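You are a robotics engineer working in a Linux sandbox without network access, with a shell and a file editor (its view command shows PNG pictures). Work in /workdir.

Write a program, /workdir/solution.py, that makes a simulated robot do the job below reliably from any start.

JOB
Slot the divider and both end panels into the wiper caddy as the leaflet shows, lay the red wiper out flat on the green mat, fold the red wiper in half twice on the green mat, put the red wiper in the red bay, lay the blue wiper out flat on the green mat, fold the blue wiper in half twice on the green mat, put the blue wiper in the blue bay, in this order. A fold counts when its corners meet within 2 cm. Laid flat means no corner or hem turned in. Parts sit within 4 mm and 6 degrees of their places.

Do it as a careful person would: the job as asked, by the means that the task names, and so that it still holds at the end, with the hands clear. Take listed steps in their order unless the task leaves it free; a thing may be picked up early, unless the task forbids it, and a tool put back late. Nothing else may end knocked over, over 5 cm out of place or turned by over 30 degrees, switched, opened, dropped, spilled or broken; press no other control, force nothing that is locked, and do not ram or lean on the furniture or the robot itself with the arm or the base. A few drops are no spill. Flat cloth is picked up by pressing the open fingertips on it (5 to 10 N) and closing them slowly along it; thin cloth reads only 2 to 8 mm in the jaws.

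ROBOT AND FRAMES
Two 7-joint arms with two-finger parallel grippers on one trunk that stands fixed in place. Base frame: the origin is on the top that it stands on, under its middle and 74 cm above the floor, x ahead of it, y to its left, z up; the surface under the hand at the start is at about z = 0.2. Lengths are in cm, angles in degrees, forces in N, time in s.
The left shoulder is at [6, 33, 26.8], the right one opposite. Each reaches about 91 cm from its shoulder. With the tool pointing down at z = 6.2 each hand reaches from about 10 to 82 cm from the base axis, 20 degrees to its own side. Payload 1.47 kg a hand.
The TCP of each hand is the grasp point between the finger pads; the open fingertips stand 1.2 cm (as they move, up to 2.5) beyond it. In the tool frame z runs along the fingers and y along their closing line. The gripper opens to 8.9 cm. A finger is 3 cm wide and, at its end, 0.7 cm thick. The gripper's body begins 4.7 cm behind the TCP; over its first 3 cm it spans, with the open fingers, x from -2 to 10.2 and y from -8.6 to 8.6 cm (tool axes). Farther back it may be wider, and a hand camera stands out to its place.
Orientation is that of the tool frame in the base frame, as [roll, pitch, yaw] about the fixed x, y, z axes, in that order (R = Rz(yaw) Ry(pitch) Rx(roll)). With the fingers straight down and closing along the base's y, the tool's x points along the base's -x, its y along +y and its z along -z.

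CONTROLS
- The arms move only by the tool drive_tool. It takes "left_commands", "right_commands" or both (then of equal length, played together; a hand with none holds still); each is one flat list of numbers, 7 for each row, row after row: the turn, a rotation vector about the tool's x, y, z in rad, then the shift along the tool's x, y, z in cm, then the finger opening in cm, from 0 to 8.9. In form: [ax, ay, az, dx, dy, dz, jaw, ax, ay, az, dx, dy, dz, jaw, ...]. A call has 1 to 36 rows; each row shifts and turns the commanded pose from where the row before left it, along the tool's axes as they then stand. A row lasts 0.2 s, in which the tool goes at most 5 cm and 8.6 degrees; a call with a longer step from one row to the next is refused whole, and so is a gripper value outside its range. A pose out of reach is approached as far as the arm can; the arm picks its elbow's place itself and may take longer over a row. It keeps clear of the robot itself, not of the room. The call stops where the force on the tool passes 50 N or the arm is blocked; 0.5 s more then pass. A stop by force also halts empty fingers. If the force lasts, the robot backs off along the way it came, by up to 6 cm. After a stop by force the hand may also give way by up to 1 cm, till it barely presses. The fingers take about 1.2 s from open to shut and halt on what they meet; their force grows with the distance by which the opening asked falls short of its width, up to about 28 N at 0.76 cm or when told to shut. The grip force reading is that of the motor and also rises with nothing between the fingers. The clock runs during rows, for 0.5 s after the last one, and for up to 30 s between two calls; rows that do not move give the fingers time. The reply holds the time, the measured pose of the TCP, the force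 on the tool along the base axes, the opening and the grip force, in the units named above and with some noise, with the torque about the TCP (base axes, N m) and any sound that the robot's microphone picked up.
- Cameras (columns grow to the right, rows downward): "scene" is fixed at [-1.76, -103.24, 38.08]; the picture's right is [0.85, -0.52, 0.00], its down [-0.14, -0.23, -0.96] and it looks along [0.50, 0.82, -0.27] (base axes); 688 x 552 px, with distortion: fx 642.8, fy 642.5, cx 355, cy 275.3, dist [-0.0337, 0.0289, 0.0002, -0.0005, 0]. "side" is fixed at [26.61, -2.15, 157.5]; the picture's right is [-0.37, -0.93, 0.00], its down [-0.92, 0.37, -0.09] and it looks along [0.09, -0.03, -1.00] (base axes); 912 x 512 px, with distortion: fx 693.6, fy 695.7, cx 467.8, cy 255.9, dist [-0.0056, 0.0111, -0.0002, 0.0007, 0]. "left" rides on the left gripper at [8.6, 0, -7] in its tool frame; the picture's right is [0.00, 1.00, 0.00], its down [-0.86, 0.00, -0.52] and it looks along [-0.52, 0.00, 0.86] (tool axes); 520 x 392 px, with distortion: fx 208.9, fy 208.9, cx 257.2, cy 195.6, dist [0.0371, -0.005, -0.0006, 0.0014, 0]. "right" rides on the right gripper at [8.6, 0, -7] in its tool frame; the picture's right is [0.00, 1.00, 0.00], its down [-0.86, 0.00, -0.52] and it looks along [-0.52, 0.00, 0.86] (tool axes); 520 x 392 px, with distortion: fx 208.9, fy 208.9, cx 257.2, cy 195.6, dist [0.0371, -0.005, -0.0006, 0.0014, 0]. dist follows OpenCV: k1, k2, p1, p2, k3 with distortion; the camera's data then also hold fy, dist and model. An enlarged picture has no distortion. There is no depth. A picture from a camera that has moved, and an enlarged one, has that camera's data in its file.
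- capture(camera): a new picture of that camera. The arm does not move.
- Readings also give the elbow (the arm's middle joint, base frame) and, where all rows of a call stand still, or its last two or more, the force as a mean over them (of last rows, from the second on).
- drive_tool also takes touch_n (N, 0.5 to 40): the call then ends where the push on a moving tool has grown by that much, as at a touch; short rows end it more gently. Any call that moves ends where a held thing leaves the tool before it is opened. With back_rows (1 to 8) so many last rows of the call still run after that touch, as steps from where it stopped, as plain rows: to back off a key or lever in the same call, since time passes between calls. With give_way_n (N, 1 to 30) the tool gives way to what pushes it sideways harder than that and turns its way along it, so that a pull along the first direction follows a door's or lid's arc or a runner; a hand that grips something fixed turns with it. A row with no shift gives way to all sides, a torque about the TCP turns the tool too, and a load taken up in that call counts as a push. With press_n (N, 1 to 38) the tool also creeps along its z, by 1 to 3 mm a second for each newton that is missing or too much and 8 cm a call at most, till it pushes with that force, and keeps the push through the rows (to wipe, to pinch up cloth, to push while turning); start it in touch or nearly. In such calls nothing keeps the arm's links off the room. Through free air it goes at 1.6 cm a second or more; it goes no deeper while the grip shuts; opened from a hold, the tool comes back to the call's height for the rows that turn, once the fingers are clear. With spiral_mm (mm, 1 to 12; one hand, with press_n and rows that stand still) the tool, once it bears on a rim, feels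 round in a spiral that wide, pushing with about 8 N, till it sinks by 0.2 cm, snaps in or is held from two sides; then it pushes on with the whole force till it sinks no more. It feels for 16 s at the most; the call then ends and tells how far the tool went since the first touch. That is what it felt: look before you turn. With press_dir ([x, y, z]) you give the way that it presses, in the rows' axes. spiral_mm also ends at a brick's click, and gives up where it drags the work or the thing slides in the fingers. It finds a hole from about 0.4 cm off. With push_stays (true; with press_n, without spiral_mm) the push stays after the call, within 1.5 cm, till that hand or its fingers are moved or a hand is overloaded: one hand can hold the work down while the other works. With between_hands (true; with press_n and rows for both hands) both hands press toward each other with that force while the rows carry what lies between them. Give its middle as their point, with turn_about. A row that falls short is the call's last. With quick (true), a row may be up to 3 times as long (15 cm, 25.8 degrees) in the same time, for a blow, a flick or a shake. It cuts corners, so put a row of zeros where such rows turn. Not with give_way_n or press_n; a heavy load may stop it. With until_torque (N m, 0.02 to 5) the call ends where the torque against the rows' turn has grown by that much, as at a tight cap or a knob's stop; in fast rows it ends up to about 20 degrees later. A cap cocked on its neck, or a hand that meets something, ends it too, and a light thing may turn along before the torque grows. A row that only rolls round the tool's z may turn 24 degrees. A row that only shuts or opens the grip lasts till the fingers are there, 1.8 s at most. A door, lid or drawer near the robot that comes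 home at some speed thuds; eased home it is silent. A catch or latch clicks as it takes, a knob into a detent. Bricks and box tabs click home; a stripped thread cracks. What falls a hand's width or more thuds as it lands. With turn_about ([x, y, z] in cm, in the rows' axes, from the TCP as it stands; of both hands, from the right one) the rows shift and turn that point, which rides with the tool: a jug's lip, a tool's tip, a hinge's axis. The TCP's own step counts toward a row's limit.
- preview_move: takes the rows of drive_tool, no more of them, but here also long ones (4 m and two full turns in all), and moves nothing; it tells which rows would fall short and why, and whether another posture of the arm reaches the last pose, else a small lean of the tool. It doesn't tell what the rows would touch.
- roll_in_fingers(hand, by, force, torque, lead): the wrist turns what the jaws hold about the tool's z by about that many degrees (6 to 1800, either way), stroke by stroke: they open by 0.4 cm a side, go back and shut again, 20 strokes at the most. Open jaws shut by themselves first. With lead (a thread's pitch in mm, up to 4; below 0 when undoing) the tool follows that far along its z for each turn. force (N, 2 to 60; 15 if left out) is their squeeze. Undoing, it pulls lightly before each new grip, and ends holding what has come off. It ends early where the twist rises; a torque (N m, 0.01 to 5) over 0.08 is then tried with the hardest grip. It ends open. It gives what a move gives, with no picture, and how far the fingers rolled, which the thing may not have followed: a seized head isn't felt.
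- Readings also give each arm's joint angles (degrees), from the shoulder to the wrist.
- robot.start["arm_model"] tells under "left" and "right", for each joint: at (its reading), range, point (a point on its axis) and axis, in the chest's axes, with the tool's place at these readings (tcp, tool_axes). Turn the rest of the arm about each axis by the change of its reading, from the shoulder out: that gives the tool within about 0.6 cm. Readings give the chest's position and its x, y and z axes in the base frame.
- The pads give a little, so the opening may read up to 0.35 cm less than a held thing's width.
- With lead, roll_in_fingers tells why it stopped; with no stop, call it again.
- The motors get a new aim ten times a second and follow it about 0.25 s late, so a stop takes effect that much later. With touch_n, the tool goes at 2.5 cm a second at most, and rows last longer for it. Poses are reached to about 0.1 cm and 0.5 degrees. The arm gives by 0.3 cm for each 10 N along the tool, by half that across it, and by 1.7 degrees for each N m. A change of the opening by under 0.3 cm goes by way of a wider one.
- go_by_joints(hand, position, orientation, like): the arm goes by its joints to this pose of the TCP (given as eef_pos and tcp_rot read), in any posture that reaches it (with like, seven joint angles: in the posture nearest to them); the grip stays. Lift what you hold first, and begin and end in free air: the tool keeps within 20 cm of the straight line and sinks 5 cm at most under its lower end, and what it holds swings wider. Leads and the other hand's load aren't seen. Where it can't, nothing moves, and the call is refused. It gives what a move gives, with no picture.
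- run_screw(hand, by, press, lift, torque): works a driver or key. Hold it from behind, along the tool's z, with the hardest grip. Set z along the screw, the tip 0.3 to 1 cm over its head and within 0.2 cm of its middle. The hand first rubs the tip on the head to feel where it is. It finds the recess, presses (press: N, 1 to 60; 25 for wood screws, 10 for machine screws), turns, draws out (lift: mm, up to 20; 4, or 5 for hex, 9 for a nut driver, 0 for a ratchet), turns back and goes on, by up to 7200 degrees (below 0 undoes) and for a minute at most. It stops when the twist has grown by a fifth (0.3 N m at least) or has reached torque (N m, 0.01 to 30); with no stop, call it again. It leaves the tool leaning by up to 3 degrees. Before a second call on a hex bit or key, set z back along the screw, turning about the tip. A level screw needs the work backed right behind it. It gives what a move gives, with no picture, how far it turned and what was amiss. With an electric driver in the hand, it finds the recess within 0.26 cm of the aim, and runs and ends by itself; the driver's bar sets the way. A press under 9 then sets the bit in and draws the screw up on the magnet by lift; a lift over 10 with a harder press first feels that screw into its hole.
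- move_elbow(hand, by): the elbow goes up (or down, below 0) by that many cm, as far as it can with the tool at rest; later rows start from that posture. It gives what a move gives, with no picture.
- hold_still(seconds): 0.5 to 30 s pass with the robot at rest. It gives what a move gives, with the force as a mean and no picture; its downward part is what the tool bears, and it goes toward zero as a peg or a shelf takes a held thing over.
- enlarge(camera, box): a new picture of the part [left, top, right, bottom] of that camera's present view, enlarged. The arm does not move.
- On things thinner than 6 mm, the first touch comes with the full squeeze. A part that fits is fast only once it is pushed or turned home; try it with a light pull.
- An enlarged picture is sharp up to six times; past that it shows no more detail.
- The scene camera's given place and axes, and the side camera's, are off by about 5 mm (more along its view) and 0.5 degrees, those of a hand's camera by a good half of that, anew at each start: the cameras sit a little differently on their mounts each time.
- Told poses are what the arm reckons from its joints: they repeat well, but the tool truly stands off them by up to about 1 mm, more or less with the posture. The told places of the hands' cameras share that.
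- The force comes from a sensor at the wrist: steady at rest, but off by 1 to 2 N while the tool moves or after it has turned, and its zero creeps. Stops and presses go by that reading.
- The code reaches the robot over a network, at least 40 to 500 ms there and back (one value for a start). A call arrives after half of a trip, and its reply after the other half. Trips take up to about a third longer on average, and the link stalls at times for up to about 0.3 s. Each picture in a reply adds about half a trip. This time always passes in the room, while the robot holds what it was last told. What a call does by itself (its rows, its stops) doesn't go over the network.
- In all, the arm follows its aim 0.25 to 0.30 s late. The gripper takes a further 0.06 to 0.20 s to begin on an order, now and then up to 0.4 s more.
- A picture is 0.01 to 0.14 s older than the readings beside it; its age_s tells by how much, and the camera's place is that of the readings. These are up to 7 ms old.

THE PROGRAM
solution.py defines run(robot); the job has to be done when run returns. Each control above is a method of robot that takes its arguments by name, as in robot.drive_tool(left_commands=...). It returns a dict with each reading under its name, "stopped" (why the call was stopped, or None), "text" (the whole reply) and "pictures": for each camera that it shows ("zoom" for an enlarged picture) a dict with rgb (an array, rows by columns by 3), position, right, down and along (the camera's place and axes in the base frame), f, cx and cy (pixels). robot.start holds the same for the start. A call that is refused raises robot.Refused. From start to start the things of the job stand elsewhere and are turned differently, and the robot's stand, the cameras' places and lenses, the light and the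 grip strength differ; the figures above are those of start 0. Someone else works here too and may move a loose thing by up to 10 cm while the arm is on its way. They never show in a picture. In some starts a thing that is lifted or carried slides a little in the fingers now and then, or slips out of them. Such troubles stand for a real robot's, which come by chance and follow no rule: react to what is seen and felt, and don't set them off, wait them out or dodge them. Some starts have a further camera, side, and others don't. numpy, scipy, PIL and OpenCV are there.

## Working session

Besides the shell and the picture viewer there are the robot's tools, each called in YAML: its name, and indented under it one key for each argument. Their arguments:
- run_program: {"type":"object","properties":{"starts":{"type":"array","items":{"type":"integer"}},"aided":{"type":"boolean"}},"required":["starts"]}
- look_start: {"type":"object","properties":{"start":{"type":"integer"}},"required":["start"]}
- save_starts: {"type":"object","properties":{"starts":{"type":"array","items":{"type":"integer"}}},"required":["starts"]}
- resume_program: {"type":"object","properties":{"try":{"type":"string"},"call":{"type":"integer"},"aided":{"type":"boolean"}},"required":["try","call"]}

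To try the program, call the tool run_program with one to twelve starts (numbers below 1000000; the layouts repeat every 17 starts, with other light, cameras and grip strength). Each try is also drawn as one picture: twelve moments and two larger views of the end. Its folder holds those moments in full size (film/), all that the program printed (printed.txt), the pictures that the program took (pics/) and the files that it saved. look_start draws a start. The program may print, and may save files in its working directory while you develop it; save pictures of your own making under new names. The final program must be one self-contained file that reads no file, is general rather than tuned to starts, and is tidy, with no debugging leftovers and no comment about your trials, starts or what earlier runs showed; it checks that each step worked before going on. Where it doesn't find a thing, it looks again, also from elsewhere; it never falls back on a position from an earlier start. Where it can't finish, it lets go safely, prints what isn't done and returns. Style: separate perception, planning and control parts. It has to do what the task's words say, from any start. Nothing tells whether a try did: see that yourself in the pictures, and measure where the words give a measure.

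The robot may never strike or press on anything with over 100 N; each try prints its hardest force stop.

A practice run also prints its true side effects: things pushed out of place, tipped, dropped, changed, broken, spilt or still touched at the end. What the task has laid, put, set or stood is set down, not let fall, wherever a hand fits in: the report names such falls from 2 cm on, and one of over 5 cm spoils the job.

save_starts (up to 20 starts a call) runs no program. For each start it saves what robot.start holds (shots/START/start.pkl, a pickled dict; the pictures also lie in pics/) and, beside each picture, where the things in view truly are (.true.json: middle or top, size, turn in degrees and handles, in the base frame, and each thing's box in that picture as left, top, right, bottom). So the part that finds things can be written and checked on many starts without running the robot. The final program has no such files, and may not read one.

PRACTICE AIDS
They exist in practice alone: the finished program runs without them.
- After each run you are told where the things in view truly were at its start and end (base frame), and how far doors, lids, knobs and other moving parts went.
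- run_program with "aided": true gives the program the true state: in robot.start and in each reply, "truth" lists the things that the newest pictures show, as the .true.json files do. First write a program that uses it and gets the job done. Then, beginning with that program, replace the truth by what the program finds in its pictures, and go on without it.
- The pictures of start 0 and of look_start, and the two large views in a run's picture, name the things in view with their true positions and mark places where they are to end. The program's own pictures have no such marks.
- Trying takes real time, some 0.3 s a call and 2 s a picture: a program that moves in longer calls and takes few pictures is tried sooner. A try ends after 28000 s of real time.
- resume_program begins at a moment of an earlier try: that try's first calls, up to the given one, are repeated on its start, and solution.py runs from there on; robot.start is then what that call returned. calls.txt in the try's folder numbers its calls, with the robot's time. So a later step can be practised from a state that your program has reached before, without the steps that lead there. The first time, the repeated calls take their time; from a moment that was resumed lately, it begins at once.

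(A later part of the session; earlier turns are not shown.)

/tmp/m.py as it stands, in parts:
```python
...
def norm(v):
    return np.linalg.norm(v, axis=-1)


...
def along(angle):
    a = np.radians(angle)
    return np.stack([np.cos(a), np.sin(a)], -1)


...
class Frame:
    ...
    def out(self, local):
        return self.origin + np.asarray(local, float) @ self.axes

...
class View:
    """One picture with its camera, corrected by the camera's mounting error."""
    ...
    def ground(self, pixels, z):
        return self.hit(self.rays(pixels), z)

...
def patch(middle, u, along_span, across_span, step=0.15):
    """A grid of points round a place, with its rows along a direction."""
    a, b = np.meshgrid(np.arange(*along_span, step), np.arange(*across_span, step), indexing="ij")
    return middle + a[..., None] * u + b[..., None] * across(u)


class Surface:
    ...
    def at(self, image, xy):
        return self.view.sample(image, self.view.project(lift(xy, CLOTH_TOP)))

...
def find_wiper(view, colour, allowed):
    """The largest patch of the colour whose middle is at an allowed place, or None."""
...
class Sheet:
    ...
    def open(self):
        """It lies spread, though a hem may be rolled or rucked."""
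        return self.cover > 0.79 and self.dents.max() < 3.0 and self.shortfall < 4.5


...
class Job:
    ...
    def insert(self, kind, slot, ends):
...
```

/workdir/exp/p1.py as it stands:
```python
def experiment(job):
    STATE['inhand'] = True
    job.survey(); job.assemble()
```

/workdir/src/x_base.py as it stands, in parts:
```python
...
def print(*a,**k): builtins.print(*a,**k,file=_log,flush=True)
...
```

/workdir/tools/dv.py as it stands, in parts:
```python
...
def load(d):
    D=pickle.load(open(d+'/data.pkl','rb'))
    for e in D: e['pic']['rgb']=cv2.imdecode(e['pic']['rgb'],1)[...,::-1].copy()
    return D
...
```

View /tmp/bay.png

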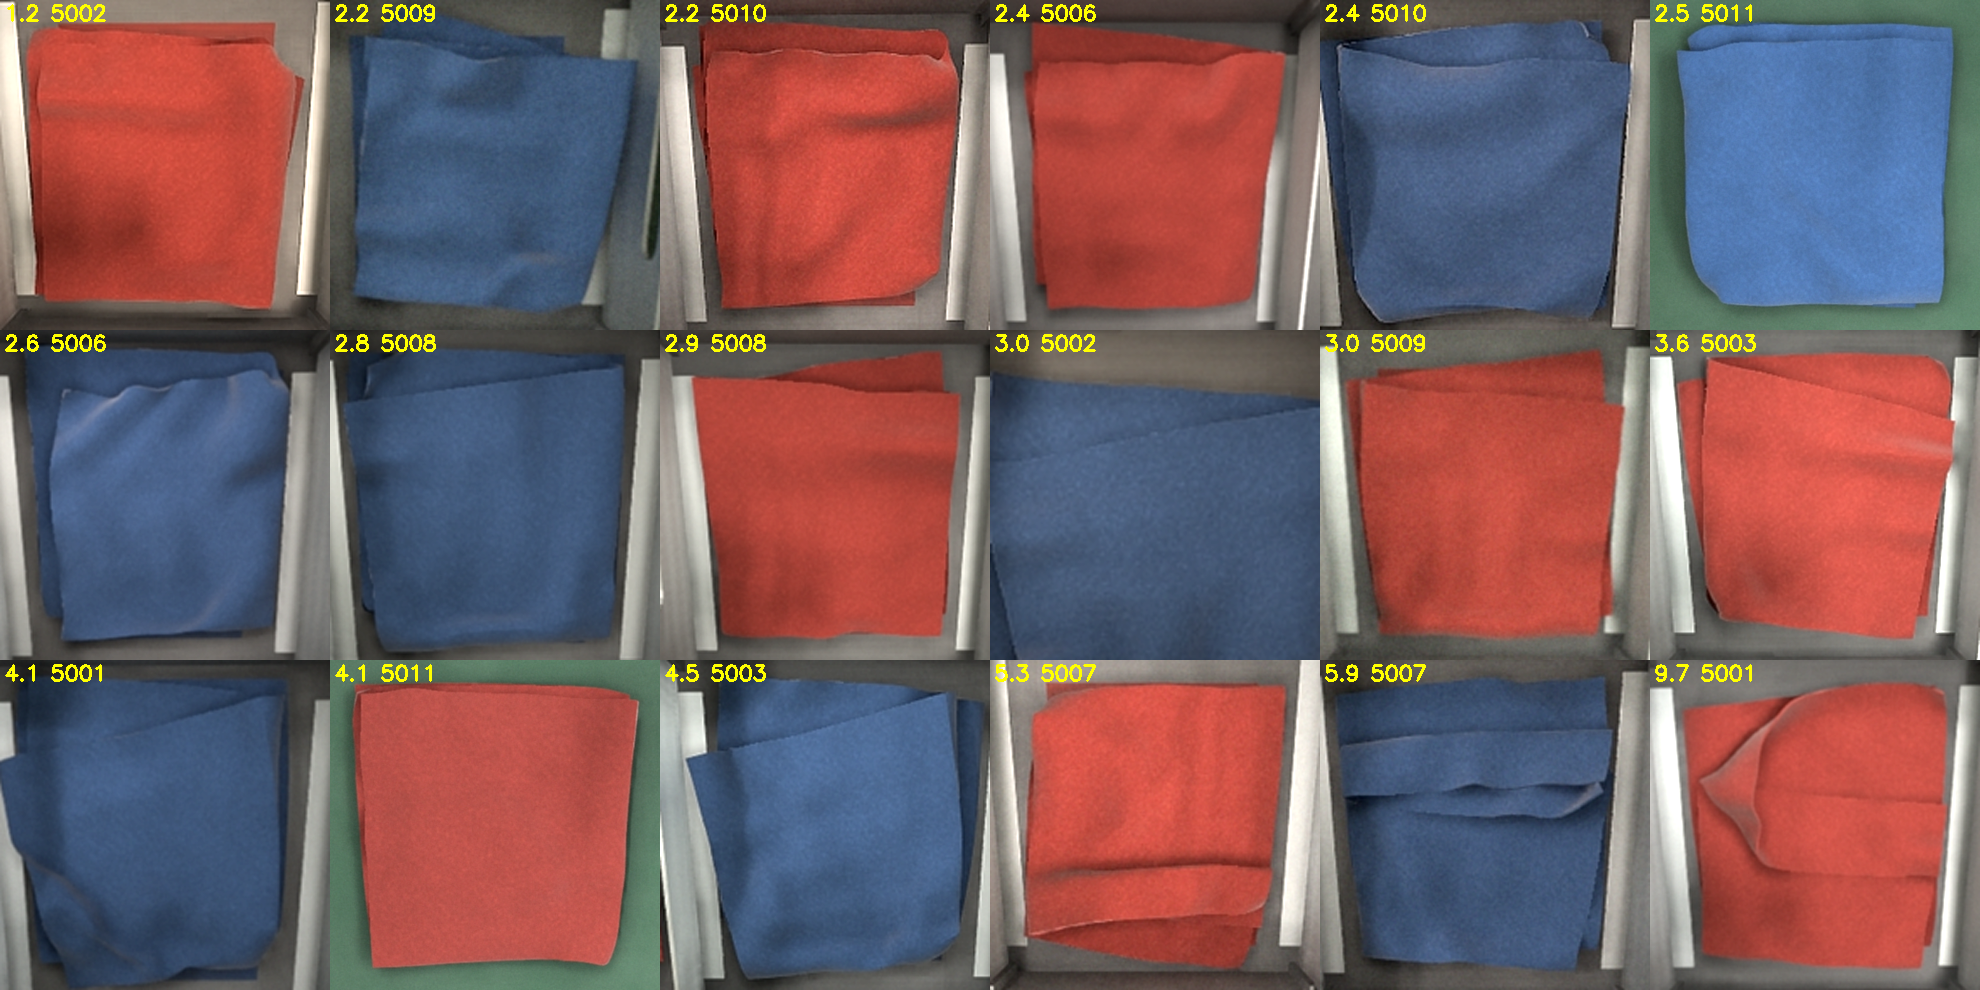

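View /tmp/mat.png

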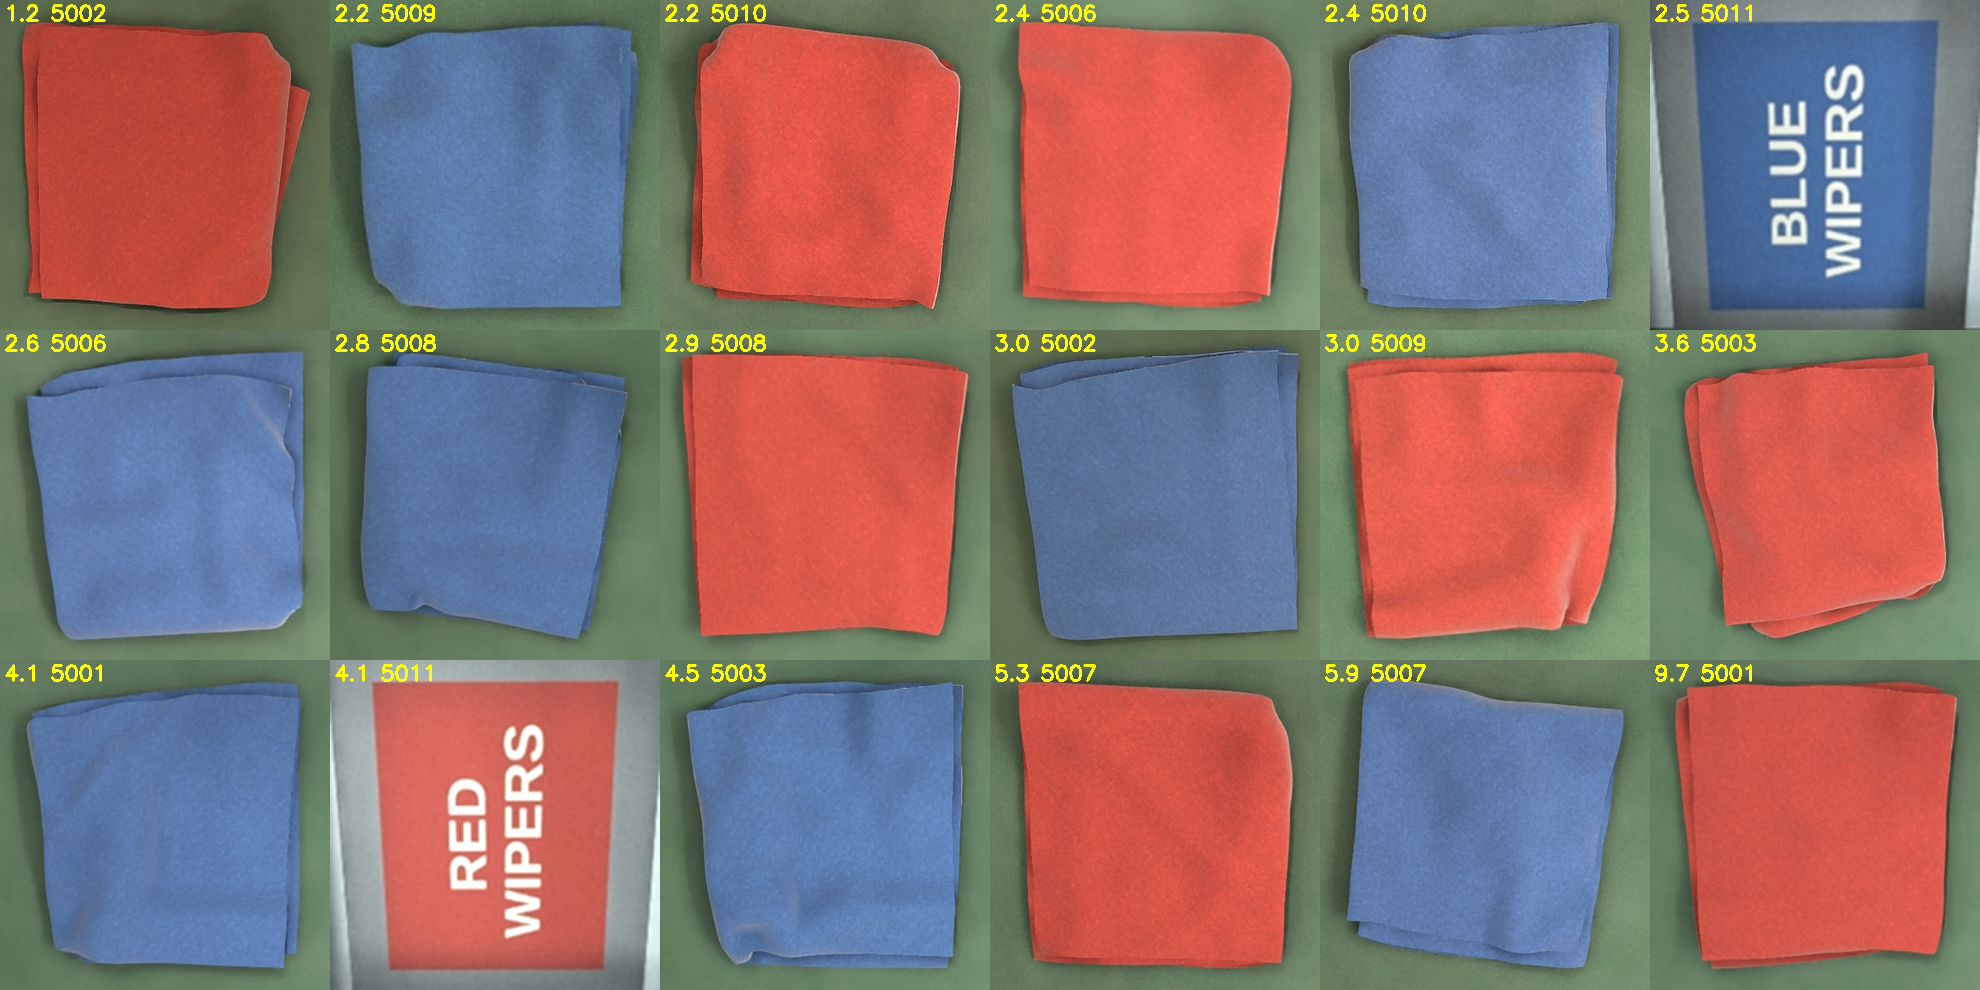

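```bash
cd /workdir; sed -n '/class Folded/,$p' src/d_cloth.py; grep -n "def lies_folded" -A14 src/*.py
```

```text
class Folded:
    """An outline read as a folded wiper. Its frame's x leads from the open side to the crease; the depths are
    its extents that way, and the widths its extents across that at the open side and at the crease."""
    frame: Frame
    depths: np.ndarray
    widths: np.ndarray

    def middle_line(self):
        return self.frame.out([[-self.depths[1] / 2, 0.0], [self.depths[1] / 2, 0.0]])

    def misfit(self, width):
        """How far apart the layers' corners may lie, judging by what the outline has over that of a true fold."""
        short = max(0.0, WIPER / 2 - 1.0 - self.depths.min(), width - 1.0 - self.widths[0])
        return max(2 * (self.depths.max() - WIPER / 2 + 0.2), self.widths[0] - width, 2 * short)


def read_folded(outline, creaseward):
    def edges(axis, middle, half):
        band = local[(np.abs(local[:, 1 - axis] - middle) < half) & (np.abs(course @ frame.axes[axis]) < 0.7), axis]
        if not (band < 0).any() or not (band > 0).any():
            raise Trouble("the wiper does not lie folded")
        return np.array([np.median(band[band < 0]), np.median(band[band > 0])])

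    course = unit(np.roll(outline.points, -2, 0) - np.roll(outline.points, 2, 0))
    frame = Frame(outline.middle, heading(creaseward) + wrap(outline.turn() - heading(creaseward), 90))
    for _ in range(2):
        local = frame.into(outline.points)
        local -= (local.min(0) + local.max(0)) / 2
        x, y = np.abs(local).max(0) - 2.8
        sides, ends = np.array([edges(0, at, 1.5) for at in (-y, 0.0, y)]), np.array([edges(1, at, 1.4) for at in (-x, x)])
        slant = np.clip(heading(np.array([2 * y, (sides[2] - sides[0]).mean()])), -1.0, 1.0)
        frame = Frame(outline.points[0] + ([sides[1].mean(), ends[0].mean()] - local[0]) @ frame.axes, frame.angle - slant)
    return Folded(frame, np.ptp(sides, axis=1), np.ptp(ends, axis=1))


def is_label(outline, bay):
    """Whether an outline in a bay is that of the bay's own label."""
    return bool((np.abs(np.abs(bay.into(outline.points)).max(0) - LABEL_HALF) < 0.6).all())


def lies_folded(outline, bay, enough):
    """Whether an outline lies within a bay and is a square of half a wiper's side."""
    sides = np.array(cv2.minAreaRect(np.float32(outline.points))[1])
    return bool(np.abs(bay.into(outline.points)).max() < 10.0 and (np.abs(sides - WIPER / 2 - 0.5) < enough + 1.0).all())
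src/d_cloth.py:254:def lies_folded(outline, bay, enough):
src/d_cloth.py-255-    """Whether an outline lies within a bay and is a square of half a wiper's side."""
src/d_cloth.py-256-    sides = np.array(cv2.minAreaRect(np.float32(outline.points))[1])
src/d_cloth.py-257-    return bool(np.abs(bay.into(outline.points)).max() < 10.0 and (np.abs(sides - WIPER / 2 - 0.5) < enough + 1.0).all())
```

```bash
cd /workdir; cat src/b_view.py; sed -n '1,/^def read_sheet/p' src/d_cloth.py | head -150; sed -n '/def bay/,/def suits/p' src/e_plan.py; cat runs/047_start5001/pics/013_zoom.json
```

```text
# ---------------------------------------------------------------- perception: pictures

class View:
    """One picture with its camera, corrected by the camera's mounting error."""

    def __init__(self, picture, hand=None, error=None):
        self.picture, self.hand = picture, hand
        self.rgb = np.asarray(picture["rgb"], np.float32)
        self.focal = np.array([picture["f"], picture.get("fy", picture["f"])], float)
        self.centre = np.array([picture["cx"], picture["cy"]], float)
        self.lens = np.array(picture.get("dist", [0.0] * 5), float)
        self.correct(np.zeros(6) if error is None else error)

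    def correct(self, error):
        told = np.array([self.picture[k] for k in ("right", "down", "along")], float)
        told = Rotation.from_matrix(told).as_matrix()
        self.axes = Rotation.from_rotvec(error[3:], degrees=True).as_matrix() @ told
        self.eye = np.array(self.picture["position"], float) + error[:3] @ told

    def project(self, points):
        c = (points - self.eye) @ self.axes.T
        depth = np.maximum(c[..., 2], 1e-3)
        x, y = np.clip(c[..., 0] / depth, -1.8, 1.8), np.clip(c[..., 1] / depth, -1.8, 1.8)
        k1, k2, p1, p2, k3 = self.lens
        r = x * x + y * y
        gain = 1 + r * (k1 + r * (k2 + r * k3))
        bent = np.stack([x * gain + 2 * p1 * x * y + p2 * (r + 2 * x * x),
                         y * gain + p1 * (r + 2 * y * y) + 2 * p2 * x * y], -1)
        return bent * self.focal + self.centre

    def rays(self, pixels):
        """Pixels as directions in the camera's own axes, at depth 1."""
        matrix = np.array([[self.focal[0], 0, self.centre[0]], [0, self.focal[1], self.centre[1]], [0, 0, 1]])
        flat = cv2.undistortPoints(np.asarray(pixels, float).reshape(-1, 1, 2), matrix, self.lens)
        return lift(flat.reshape(-1, 2), 1.0)

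    def hit(self, rays, z):
        d = rays @ self.axes
        return self.eye[:2] + d[:, :2] * ((z - self.eye[2]) / np.minimum(d[:, 2], -0.05))[:, None]

    def ground(self, pixels, z):
        return self.hit(self.rays(pixels), z)

    def sample(self, image, pixels):
        flat = np.float32(pixels).reshape(-1, 2)
        padded = np.concatenate([flat, np.zeros((-len(flat) % 512, 2), np.float32)]).reshape(-1, 512, 2)
        values = cv2.remap(image, padded, None, cv2.INTER_LINEAR, borderMode=cv2.BORDER_REPLICATE)
        values = values.reshape(-1, *image.shape[2:])[:len(flat)]
        return values.reshape(*pixels.shape[:-1], *image.shape[2:])

    def shows(self, points, margin=2):
        """Which points are in the picture and not behind the open fingers."""
        uv = self.project(points)
        rows, columns = self.rgb.shape[:2]
        c = (points - self.eye) @ self.axes.T
        x, y = np.abs(c[..., 0]) / np.maximum(c[..., 2], 1e-3), c[..., 1] / np.maximum(c[..., 2], 1e-3)
        free = (y < 0.12) | ((y < 0.7) & (x < 0.36)) | ((y < 0.5) & (x > 0.6 + y))
        return ((uv.min(-1) >= margin) & (uv[..., 0] < columns - margin) & (uv[..., 1] < rows - margin)
                & (free | (self.hand is None)))

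    def box_round(self, outline, margin=14):
        """The part of the picture that holds an outline, shaped like the whole."""
        pixels, size = self.project(lift(outline.points, 0.5)), np.array(self.rgb.shape[1::-1], float)
        half = size * min(0.5, ((np.ptp(pixels, axis=0) / 2 + margin) / size).max())
        middle = np.clip((pixels.min(0) + pixels.max(0)) / 2, half, size - half)
        return [int(v) for v in (*(middle - half), *(middle + half))]

    def tint(self, colour):
        """How much each pixel leans to a colour, whatever its brightness."""
        smooth = cv2.GaussianBlur(self.rgb, (0, 0), 0.8)
        r, g, b = np.moveaxis(smooth, -1, 0)
        lead = {"red": r - np.maximum(g, b), "blue": b - np.maximum(r, g) / 2 - r / 2,
                "green": g - np.maximum(r, b) / 2 - r / 2}[colour]
        return lead / (r + g + b + 30)


def is_usable(picture):
    grey = np.asarray(picture["rgb"]).min(-1)
    return 10 < np.median(grey) < 215


def blobs(mask, least):
    found, _ = cv2.findContours(np.uint8(mask), cv2.RETR_EXTERNAL, cv2.CHAIN_APPROX_NONE)
    return [c[:, 0].astype(float) for c in found if cv2.contourArea(c) >= least]


def area_of(outline):
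    return abs(cv2.contourArea(np.float32(outline)))


def step_offsets(profiles, offsets):
    """Where each profile falls most steeply, and by how much."""
    fall = ndimage.gaussian_filter1d(-np.gradient(profiles, axis=1), 1.0, axis=1)
    k = np.clip(fall.argmax(1), 1, len(offsets) - 2)
    rows = np.arange(len(k))
    a, b, c = fall[rows, k - 1], fall[rows, k], fall[rows, k + 1]
    shift = np.clip(0.5 * (a - c) / np.minimum(a - 2 * b + c, -1e-9), -1, 1)
    return offsets[k] + shift * (offsets[1] - offsets[0]), b


# ---------------------------------------------------------------- perception: caddy, mat, leaflet

TINT_LEAST = {"red": 0.11, "blue": 0.075, "green": 0.035}


def label_sightings(view, colour):
    """Middle, area and turn of each patch of a colour that has the shape of a bay label."""
    found = []
    for blob in blobs(view.tint(colour) > TINT_LEAST[colour], 150):
        hull = cv2.convexHull(np.float32(view.ground(blob, CADDY_FLOOR)))[:, 0]
        middle, size, turn = cv2.minAreaRect(hull)
        if 7 < min(size) and max(size) < 15.5 and area_of(hull) > 0.8 * size[0] * size[1]:
            found.append((np.array(middle), size[0] * size[1], turn))
    return found


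def find_caddy(view):
    """The caddy's frame (x from the red to the blue bay) from its two labels, or None."""
    pairs = [(abs(norm(blue - red) - SLOT_PITCH) - (a + b) / 100, red, blue)
             for (red, a, _), (blue, b, _) in itertools.product(*(label_sightings(view, c) for c in BAY_AT))
             if abs(norm(blue - red) - SLOT_PITCH) < 2.5]
    if not pairs:
        return None
    _, red, blue = min(pairs, key=lambda pair: pair[0])
    return Frame((red + blue) / 2, float(heading(blue - red)))


def follow_caddy(view, caddy, colour):
    """The caddy's frame from one label, given where it stood before."""
    expected = caddy.out([BAY_AT[colour], 0.0])
    middle, _, turn = min(label_sightings(view, colour), key=lambda seen: norm(seen[0] - expected),
                          default=(None, 0, 0))
    if middle is None or norm(middle - expected) > 14:
        raise Trouble(f"the label of the {colour} bay is not in sight")
    if norm(middle - expected) > 1.0:
        angle = caddy.angle + wrap(turn - caddy.angle, 90)
        caddy = Frame(middle - BAY_AT[colour] * along(angle), angle)
    return caddy


def label_edges(view, caddy, reach, colours):
    """Rays to the labels' edges: (rays, axis of the caddy, where the edge lies on that axis)."""
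    offsets = np.linspace(-reach, reach, 31)
    edges = []
    for colour in colours:
        tint, middle = view.tint(colour) * (view.rgb.sum(-1) + 30), np.array([BAY_AT[colour], 0.0])
        for axis, sign in itertools.product((0, 1), (-1, 1)):
            outward, lengthwise = np.eye(2)[axis] * sign, np.eye(2)[1 - axis]
            stations = np.linspace(-0.8, 0.8, 12)[:, None] * LABEL_HALF * lengthwise
            stations = stations + middle + outward * LABEL_HALF
            points = lift(caddy.out(stations[:, None] + offsets[:, None] * outward), CADDY_FLOOR)
            shift, strength = step_offsets(view.sample(tint, view.project(points)), offsets)
            found = lift(caddy.out(stations + shift[:, None] * outward), CADDY_FLOOR)
            sight = view.eye + (found - view.eye) * (view.eye[2] - CADDY_RIM) / (view.eye[2] - CADDY_FLOOR)
            clear = np.abs(caddy.into(sight[:, :2])[:, 1]) < CADDY_HALF[1] - 0.8
            good = view.shows(points).all(1) & clear & (strength > 0.4 * strength.max()) & (strength > 1)
            if good.sum() >= 4:
                edges.append((view.rays(view.project(found[good])), axis, stations[0, axis]))
    return edges


def fit_caddy(views, caddy, colours=tuple(BAY_AT), hands=()):
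    """Fit the caddy's frame, and the mounting errors of these hands' cameras, to the labels' edges."""
    x = np.concatenate([caddy.origin, [caddy.angle, 0.0], np.zeros(6 * len(hands))])

    def apply(x):
        for view in views:
            if view.hand in hands:
                k = 4 + 6 * hands.index(view.hand)
                view.correct(x[k:k + 6])
        return Frame(x[:2], x[2])

    def misfit(x, edges):
        frame, parts = apply(x), [x[4:] / 0.3, x[3:4] / 0.05, (x[:3] - before) / 3.0]
        for view, found in zip(views, edges):
            scatter = 0.002 * norm(view.eye - lift(caddy.origin, 0))
            for rays, axis, at in found:
                local = frame.into(view.hit(rays, CADDY_FLOOR))[:, axis]
                outward = np.sign(at if axis else abs(at) - SLOT_PITCH / 2) * (1 if axis else np.sign(at))
                parts.append((local - at - outward * x[3]) / scatter)
        return np.concatenate(parts)

    for reach in (1.5, 0.7, 0.5):
        frame, before = apply(x), x[:3]
        edges = [label_edges(view, frame, reach, colours) for view in views]
        if sum(len(found) for found in edges) < (5 if hands else 3):
            raise Trouble("the caddy's labels are not in sight")
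        x = optimize.least_squares(misfit, x, args=(edges,), loss="soft_l1").x
    return apply(x), {hand: x[4 + 6 * k:10 + 6 * k] for k, hand in enumerate(hands)}


# ---------------------------------------------------------------- perception: wipers

STEP = 0.25
CLOTH_TOP = 0.45


def patch(middle, u, along_span, across_span, step=0.15):
    """A grid of points round a place, with its rows along a direction."""
    a, b = np.meshgrid(np.arange(*along_span, step), np.arange(*across_span, step), indexing="ij")
    return middle + a[..., None] * u + b[..., None] * across(u)


class Surface:
    """The shading of a wiper in a picture. It shows rucks, and where one layer ends on another."""

    def __init__(self, view, border):
        scale = view.focal[0] / view.eye[2]
        mask = cv2.fillPoly(np.zeros(view.rgb.shape[:2], np.uint8), [np.int32(border)], 1)
        self.view, self.shade = view, np.log(view.rgb.sum(-1) + 30)
        self.depth = np.float32(ndimage.distance_transform_edt(mask) / scale)
        self.edges = ndimage.gaussian_gradient_magnitude(self.shade, max(1.0, 0.12 * scale)) * scale
        self.grain = float(np.percentile(self.edges[mask > 0], 25))

    def at(self, image, xy):
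        return self.view.sample(image, self.view.project(lift(xy, CLOTH_TOP)))

    def clutter(self, xy):
        """How strong the edges among these points are, above the grain: near 0 on one smooth layer."""
        edges = self.at(self.edges, xy)[self.at(self.depth, xy) > 0.45]
        return max(0.0, float(np.percentile(edges, 96)) - 3 * self.grain) if edges.size > 5 else 1.0


@dataclass
class Corner:
    """A tip of an outline. Its arms point away from it, forward and backward along the outline."""
    index: int
    point: np.ndarray
    forward: np.ndarray
    backward: np.ndarray
    roughness: float
    clutter: float

    @property
    def angle(self):
        return float((heading(self.backward) - heading(self.forward)) % 360)

    @property
    def inward(self):
        return along(heading(self.forward) + self.angle / 2)

    @property
    def doubt(self):
        """Near 0 for a square, crisp and smooth tip such as a corner of the cloth itself."""
        return max((self.angle - 93) / 13, (80 - self.angle) / 60, 0.0) + min(self.roughness, 0.6) + min(self.clutter, 0.8)


class Outline:
    """A wiper's silhouette on the table, counter-clockwise in even steps."""

    def __init__(self, view, border):
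        points = view.ground(border, CLOTH_TOP)
        if cv2.contourArea(np.float32(points), oriented=True) < 0:
            points = points[::-1]
        points = ndimage.gaussian_filter1d(points, 0.8, axis=0, mode="wrap")
        closed = np.concatenate([points, points[:1]])
        way = np.concatenate([[0], np.cumsum(norm(np.diff(closed, axis=0)))])
        stations = np.arange(0, way[-1], STEP)
        self.points = np.stack([np.interp(stations, way, closed[:, k]) for k in (0, 1)], -1)
        self.middle, self.cover = (points.min(0) + points.max(0)) / 2, area_of(points) / WIPER ** 2
        self.whole = bool(view.shows(lift(points, CLOTH_TOP), margin=3).all())
        self.surface = Surface(view, border)

    def stretch(self, start, end):
        return self.points[np.arange(start, end + 1) % len(self.points)]

    def between(self, a, b):
        return self.stretch(a.index, a.index + (b.index - a.index) % len(self.points))

    def corner(self, index, arm=3.0):
        n, tip = int(arm / STEP), self.points[index]
        arms = self.stretch(index + 2, index + n), self.stretch(index - n, index - 2)
        lines = [fit_line(points) for points in arms]
        lines = [(p, d * np.sign((p - tip) @ d)) for p, d in lines]
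        roughness = max(np.abs((points - p) @ across(d)).max() for points, (p, d) in zip(arms, lines))
        point = crossing(*lines) if abs(lines[0][1] @ across(lines[1][1])) > 0.2 else tip
        blunt = norm(point - tip)
        return Corner(index, point if blunt < 0.5 else tip, lines[0][1], lines[1][1],
                      roughness + max(0.0, min(blunt, 1.5) - 0.25),
                      self.surface.clutter(patch(tip, lines[0][1], (-2.2, 2.2), (-2.2, 2.2))))

    def corners(self, widest=140):
        """The convex tips."""
        turn = sum(wrap(heading(np.roll(self.points, -n, 0) - self.points)
                        - heading(self.points - np.roll(self.points, n, 0))) for n in (3, 7)) / 2
        peaks = (turn == ndimage.maximum_filter1d(turn, 13, mode="wrap")) & (turn > 30)
        return [c for c in map(self.corner, np.flatnonzero(peaks)) if c.angle < widest]

    def farthest(self, direction):
        """The corner that stands out most in a direction."""
        return self.corner(int((self.points @ direction).argmax()))

    def box(self, angle):
        """The four corners of a roughly oblong outline, counter-clockwise from the near right one."""
        return [self.farthest(along(angle + turn)) for turn in (225, 315, 45, 135)]

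    def turn(self):
        return float(wrap(cv2.minAreaRect(np.float32(self.points))[2], 90))


def find_wiper(view, colour, allowed):
    """The largest patch of the colour whose middle is at an allowed place, or None."""
    mask = cv2.morphologyEx(np.uint8(view.tint(colour) > TINT_LEAST[colour]), cv2.MORPH_CLOSE, np.ones((3, 3)))
    found = [(border, view.ground(border, CLOTH_TOP))
             for border in blobs(cv2.morphologyEx(mask, cv2.MORPH_OPEN, np.ones((2, 2))), 150)]
    found = [(area_of(points), border) for border, points in found if area_of(points) > 25 and allowed(np.median(points, 0))]
    return Outline(view, max(found, key=lambda item: item[0])[1]) if found else None


@dataclass
class Sheet:
    """An outline read as a wiper lying open. Side k (right, far, left, near) follows corner k."""
    corners: list
    frame: Frame
    cover: float
    shortfall: float
    dents: np.ndarray
    rucks: np.ndarray
    square_corners: np.ndarray

    @property
    def points(self):
        return np.array([corner.point for corner in self.corners])

    @property
    def curls(self):
        """How far each corner is from where its sides lead."""
        return norm(self.square_corners - self.points)

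    @property
    def fault(self):
        """How far a corner or a side is from where a flat square has it, at the worst."""
        return max(self.shortfall, float(self.dents.max()), 22 * (1 - self.cover))

    @property
    def ripple(self):
        """The fault, counting also what lies flat enough but would spoil a fold: curled corners and low waves."""
        return max(self.fault, min(1.3, max(float(self.curls.max()), 60 * (1.002 - self.cover))))

    def bay(self, colour, turn=0.0):
        return Frame(self.caddy.out([BAY_AT[colour], 0.0]), self.caddy.angle + turn)

    def lane(self, colour):
        """The places along the way into a bay, which keep the wiper off the leaflet, and that way's frame."""
        bay, ahead = self.bay(colour, -90), np.array([stage[0] for stage in BAY_WAY])
        x, y = self.mat.frame.into(bay.out([-16.0, 0.0]))
        aside = min(0.0, self.mat.depth(y) - WIPER / 4 - x)
        return bay.out(np.stack([ahead, aside * np.interp(ahead, [-16.0, -4.0, 4.0], [1.0, 0.0, -0.2])], -1)), bay

    def suits(self, hand, poses):cat: runs/047_start5001/pics/013_zoom.json: No such file or directory
```

```bash
cd /workdir; grep -l "RESULT bay" runs/*/log.txt | tr '\n' ' '; grep -h "RESULT bay" runs/*/log.txt | wc -l; cat /tmp/p1.py; head -60 src/a_head.py
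```

```text
runs/029_start0/log.txt runs/029_start14/log.txt runs/029_start16/log.txt runs/029_start2/log.txt runs/031_start7/log.txt runs/039_start13/log.txt runs/041_start1/log.txt runs/041_start3/log.txt runs/041_start5/log.txt runs/041_start9/log.txt runs/045_start13/log.txt runs/046_start15/log.txt runs/046_start2/log.txt runs/046_start3/log.txt runs/046_start4/log.txt runs/046_start7/log.txt runs/046_start8/log.txt 19
import re
def sub(path, old, new, count=1):
    s=open(path).read(); assert s.count(old)>=1, (path, old[:60]); assert count!=1 or s.count(old)==1, ('many', old[:60]); open(path,'w').write(s.replace(old,new))
def cut(path, start, end, new=''):
    s=open(path).read(); i=s.index(start); j=len(s) if end is None else s.index(end,i); open(path,'w').write(s[:i]+new+s[j:])
"""Assemble the wiper caddy, then flatten, fold and stow the red and the blue wiper.

Parts: geometry, perception (pictures to places), planning (places to poses),
control (poses to motion) and the job that ties them together. Units: cm, degrees, N.
"""
import contextlib
import itertools
import time
from dataclasses import dataclass, field, replace

import cv2
import numpy as np
from scipy import ndimage, optimize
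from scipy.spatial.transform import Rotation

# ---------------------------------------------------------------- robot and work pieces

HANDS = ("left", "right")
OTHER = {"left": "right", "right": "left"}
SIDE = {"left": 1, "right": -1}
SHOULDER = {"left": np.array([6.0, 33.0]), "right": np.array([6.0, -33.0])}
OPEN = 8.9
CAMERA_AT = np.array([8.6, 0.0, -7.0])
CAMERA_SLANT = 31.0

MAT_TOP = 0.2
CADDY_HALF = np.array([19.5, 9.3])
CADDY_FLOOR, CADDY_RIM = 0.6, 5.7
SLOT_PITCH = 17.8
BAY_AT = {"red": -8.9, "blue": 8.9}
LABEL_HALF = np.array([5.5, 6.5])
PANEL_HALF, FOOT_HALF = 8.9, np.array([7.5, 1.4])
PANEL_HEIGHT = {"divider": 5.0, "end panel": 8.5}
HANDLE_EDGES = (5.7, 7.5)
TOPPLED = (("divider", 105.0), ("end panel", 100.0), ("divider", 78.0), ("end panel", 80.0))
LEAFLET_SLOPE, LEAFLET_TOP, LEAFLET_SPAN = 0.58, 27.5, (-45.0, 2.5)
WIPER = 27.5


class Trouble(Exception):
    """A step did not work out; the caller may look again and retry."""


class Slipped(Trouble):
    """Something has left the fingers."""


class OutOfTime(Exception):
    """There is no time for further tries."""


# ---------------------------------------------------------------- geometry

DOWN = Rotation.from_euler("xyz", [180, 0, 180], degrees=True)


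def norm(v):
    return np.linalg.norm(v, axis=-1)
```

```bash
cd /workdir; cat > /tmp/hem.py <<'E'
import sys,re,glob,os,json,pickle,cv2,numpy as np
sys.path.insert(0,'/tmp'); import m as S
from scipy import ndimage
G={5001:(9.7,4.1),5002:(1.2,3.0),5003:(3.6,4.5),5006:(2.4,2.6),5007:(5.3,5.9),5008:(2.9,2.8),5009:(3.0,2.2),5010:(2.2,2.4),5011:(4.1,2.5)}
items=[]
for s,g in G.items():
    d=f'runs/047_start{s}'
    E=[float(l.split()[1]) for l in open(d+'/calls.txt') if l.strip().endswith('enlarge')]
    have=sorted((int(os.path.basename(p).split('_')[0]),p) for p in glob.glob(d+'/pics/*_zoom.png'))
    P=open(d+'/printed.txt').read()
    for c,gap in zip(('red','blue'),g):
        t0=float(re.search(r'(\d+) s  Done: flatten, fold and stow the '+c,P).group(1))
        k=max(i for i,t in enumerate(E) if t<t0+2.5)
        p=have[k][1]; J=json.load(open(p[:-4]+'.json')); J['rgb']=cv2.imread(p)[...,::-1]
        items.append((gap,str(s),c,J,None))
for f in glob.glob('runs/*/log.txt'):
    L=[l for l in open(f) if 'RESULT bay' in l]
    if not L: continue
    try: D=pickle.load(open(f.replace('log.txt','data.pkl'),'rb'))
    except Exception as e: print(f,e); continue
    for l in L:
        m=re.search(r'#(\d+).*GAPS \[([^\]]*)\]',l)
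        if not m: continue
        e=[x for x in D if x['n']==int(m.group(1))][0]; J=dict(e['pic']); J['rgb']=cv2.imdecode(J['rgb'],1)[...,::-1]
        c=[x['colour'] for x in D if x['n']<=e['n'] and 'colour' in x][-1]
        items.append((float(m.group(2).split(',')[-1]),f.split('/')[1].replace('start',''),c,J,e['err']))
items.sort(key=lambda i:i[0]); pickle.dump(items,open('/tmp/bays.pkl','wb')); print(len(items), [k for k in items[0][3]])
E
python /tmp/hem.py; cat > /tmp/hem2.py <<'E'
import sys,pickle,cv2,numpy as np,time
sys.path.insert(0,'/tmp'); import m as S
from scipy import ndimage
items=pickle.load(open('/tmp/bays.pkl','rb')); ims=[]
for gap,name,c,J,err in items:
    v=S.View(J,'left',err); mid=v.ground(np.array([[v.rgb.shape[1]/2,v.rgb.shape[0]/2]]),.5)[0]
    o=S.find_wiper(v,c,lambda xy:S.norm(xy-mid)<12)
    if o is None: print(gap,name,'none'); continue
    su=o.surface; res={}; best=None
    for ang in range(0,180,6):
        xy=S.patch(o.middle,S.along(ang),(-9,9),(-9,9),0.1)
        sh=su.at(np.float32(su.shade),xy); dp=ndimage.minimum_filter1d(su.at(su.depth,xy),25,axis=0)
        sm=ndimage.uniform_filter1d(sh,25,axis=0)
        fine=ndimage.gaussian_filter1d(sm,0.9,axis=1,order=1)-ndimage.gaussian_filter1d(sm,3.0,axis=1,order=1)
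        r=np.abs(fine)*10
        for d in (2.0,2.6,3.2):
            res.setdefault(d,[]).append(r[dp>d].max() if (dp>d).any() else 0)
        res.setdefault('n',[]).append(np.median(r[dp>2.6]))
    n=np.median(res['n']); out=[max(res[d]) for d in (2.0,2.6,3.2)]
    print(gap,name,c,'noise %.3f'%n,np.round(out,2),np.round(np.array(out)/n,1),np.round(cv2.minAreaRect(np.float32(o.points))[1],1))
    xy=S.patch(o.middle,S.along(0),(-10,10),(-10,10),20/240)[:240,:240]
    im=np.clip(su.at(v.rgb,xy)[...,::-1]*1.4,0,255).astype(np.uint8).copy()
    cv2.putText(im,f'{gap} {out[1]:.2f} {out[1]/n:.0f}',(4,18),0,.6,(0,255,255),2); ims.append(im)
ims+=[ims[0]*0]*(-len(ims)%8)
cv2.imwrite('/tmp/bay2.png',np.vstack([np.hstack(ims[i:i+8]) for i in range(0,len(ims),8)]))
E
python /tmp/hem2.py
```

```text
37 ['position', 'right', 'down', 'along', 'f', 'cx', 'cy', 'age_s', 'rgb']
1.1 046_3 red noise 0.015 [0.13 0.13 0.13] [8.7 8.7 8.7] [14.2 15.1]
1.2 5002 red noise 0.015 [0.13 0.13 0.12] [8.7 8.3 8. ] [15.  14.4]
1.7 046_7 red noise 0.022 [0.14 0.14 0.12] [6.3 6.3 5.6] [14.2 15.7]
1.8 046_4 red noise 0.015 [0.22 0.12 0.12] [14.3  8.1  7.8] [15.4 14.4]
1.9 046_2 red noise 0.016 [0.74 0.74 0.39] [47.2 47.2 24.5] [15.1 15.2]
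2.1 045_13 red noise 0.018 [0.13 0.11 0.11] [7.6 6.4 6.4] [14.7 14.9]
2.2 5009 blue noise 0.020 [0.28 0.22 0.18] [14.2 11.   9. ] [15.1 15.1]
2.2 5010 red noise 0.021 [0.26 0.22 0.22] [12.8 10.8 10.8] [15.4 14.6]
2.4 5006 red noise 0.013 [0.7 0.1 0.1] [55.4  8.4  8.2] [16.2 14.8]
2.4 5010 blue noise 0.020 [0.7  0.13 0.13] [35.3  6.5  6.5] [15.3 14.2]
2.5 5011 blue noise 0.017 [0.31 0.3  0.26] [18.1 17.7 15.6] [14.3 14.4]
2.5 029_2 red noise 0.014 [0.9  0.09 0.09] [66.3  6.9  6.9] [14.4 14.6]
2.6 5006 blue noise 0.014 [1.12 0.8  0.29] [82.8 58.9 21.7] [14.2 15.9]
2.6 046_3 blue noise 0.019 [0.79 0.13 0.12] [40.8  6.9  6.1] [15.4 14.8]
2.6 046_15 red noise 0.017 [0.68 0.23 0.11] [40.5 13.8  6.5] [15.  14.2]
2.7 031_7 red noise 0.021 [0.84 0.31 0.16] [39.3 14.6  7.3] [15.2 14.8]
2.8 5008 blue noise 0.014 [0.75 0.15 0.09] [53.2 10.7  6.5] [14.3 15. ]
2.9 5008 red noise 0.013 [1.22 0.17 0.13] [93.3 13.   9.9] [14.7 15.7]
2.9 039_13 red noise 0.019 [0.46 0.13 0.13] [24.6  6.7  6.7] [15.7 15. ]
3.0 5002 blue noise 0.016 [0.52 0.35 0.21] [32.  21.3 13. ] [14.7 13.9]
3.0 5009 red noise 0.017 [0.38 0.11 0.1 ] [22.4  6.6  6. ] [14.8 15.2]
3.6 5003 red noise 0.015 [0.38 0.38 0.18] [25.7 25.4 12.1] [15.6 15.2]
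3.9 046_8 red noise 0.018 [0.68 0.62 0.48] [37.8 34.4 26.6] [15.3 15.3]
4.0 046_4 blue noise 0.017 [0.84 0.84 0.72] [49.1 49.1 42.1] [14.3 15. ]
4.1 5001 blue noise 0.014 [0.59 0.24 0.12] [41.9 16.9  8.2] [14.9 15.7]
4.1 5011 red noise 0.017 [0.48 0.46 0.43] [28.5 27.4 25.7] [14.9 15.9]
4.5 5003 blue noise 0.016 [0.62 0.52 0.21] [38.4 32.1 12.9] [15.5 15.5]
4.6 029_16 red noise 0.018 [0.52 0.48 0.15] [28.4 26.3  8.2] [15.9 15.3]
4.9 029_14 red noise 0.017 [0.65 0.55 0.15] [37.9 32.2  8.5] [14.2 16.5]
5.0 041_5 red noise 0.020 [0.66 0.59 0.16] [33.  29.5  8.1] [15.1 16. ]
5.3 5007 red noise 0.021 [1.22 1.21 1.16] [58.2 57.9 55.6] [15.4 14.2]
5.7 041_1 red noise 0.024 [1.59 1.59 1.59] [66.4 66.4 66.4] [14.5 14.2]
5.9 5007 blue noise 0.025 [1.62 1.45 1.45] [64.9 58.1 58.1] [14.1 14.7]
9.7 5001 red noise 0.016 [1.06 0.82 0.68] [67.8 52.3 43.3] [14.6 15.5]
14.9 041_9 red noise 0.021 [0.58 0.22 0.15] [27.8 10.7  7.1] [15.9 15.8]
15.4 041_3 red noise 0.020 [2.76 2.76 2.76] [139.3 139.3 139.3] [20.8 16.6]
18.1 029_0 red noise 0.024 [2.33 2.33 2.19] [95.8 95.8 90. ] [16.4 17.9]
```

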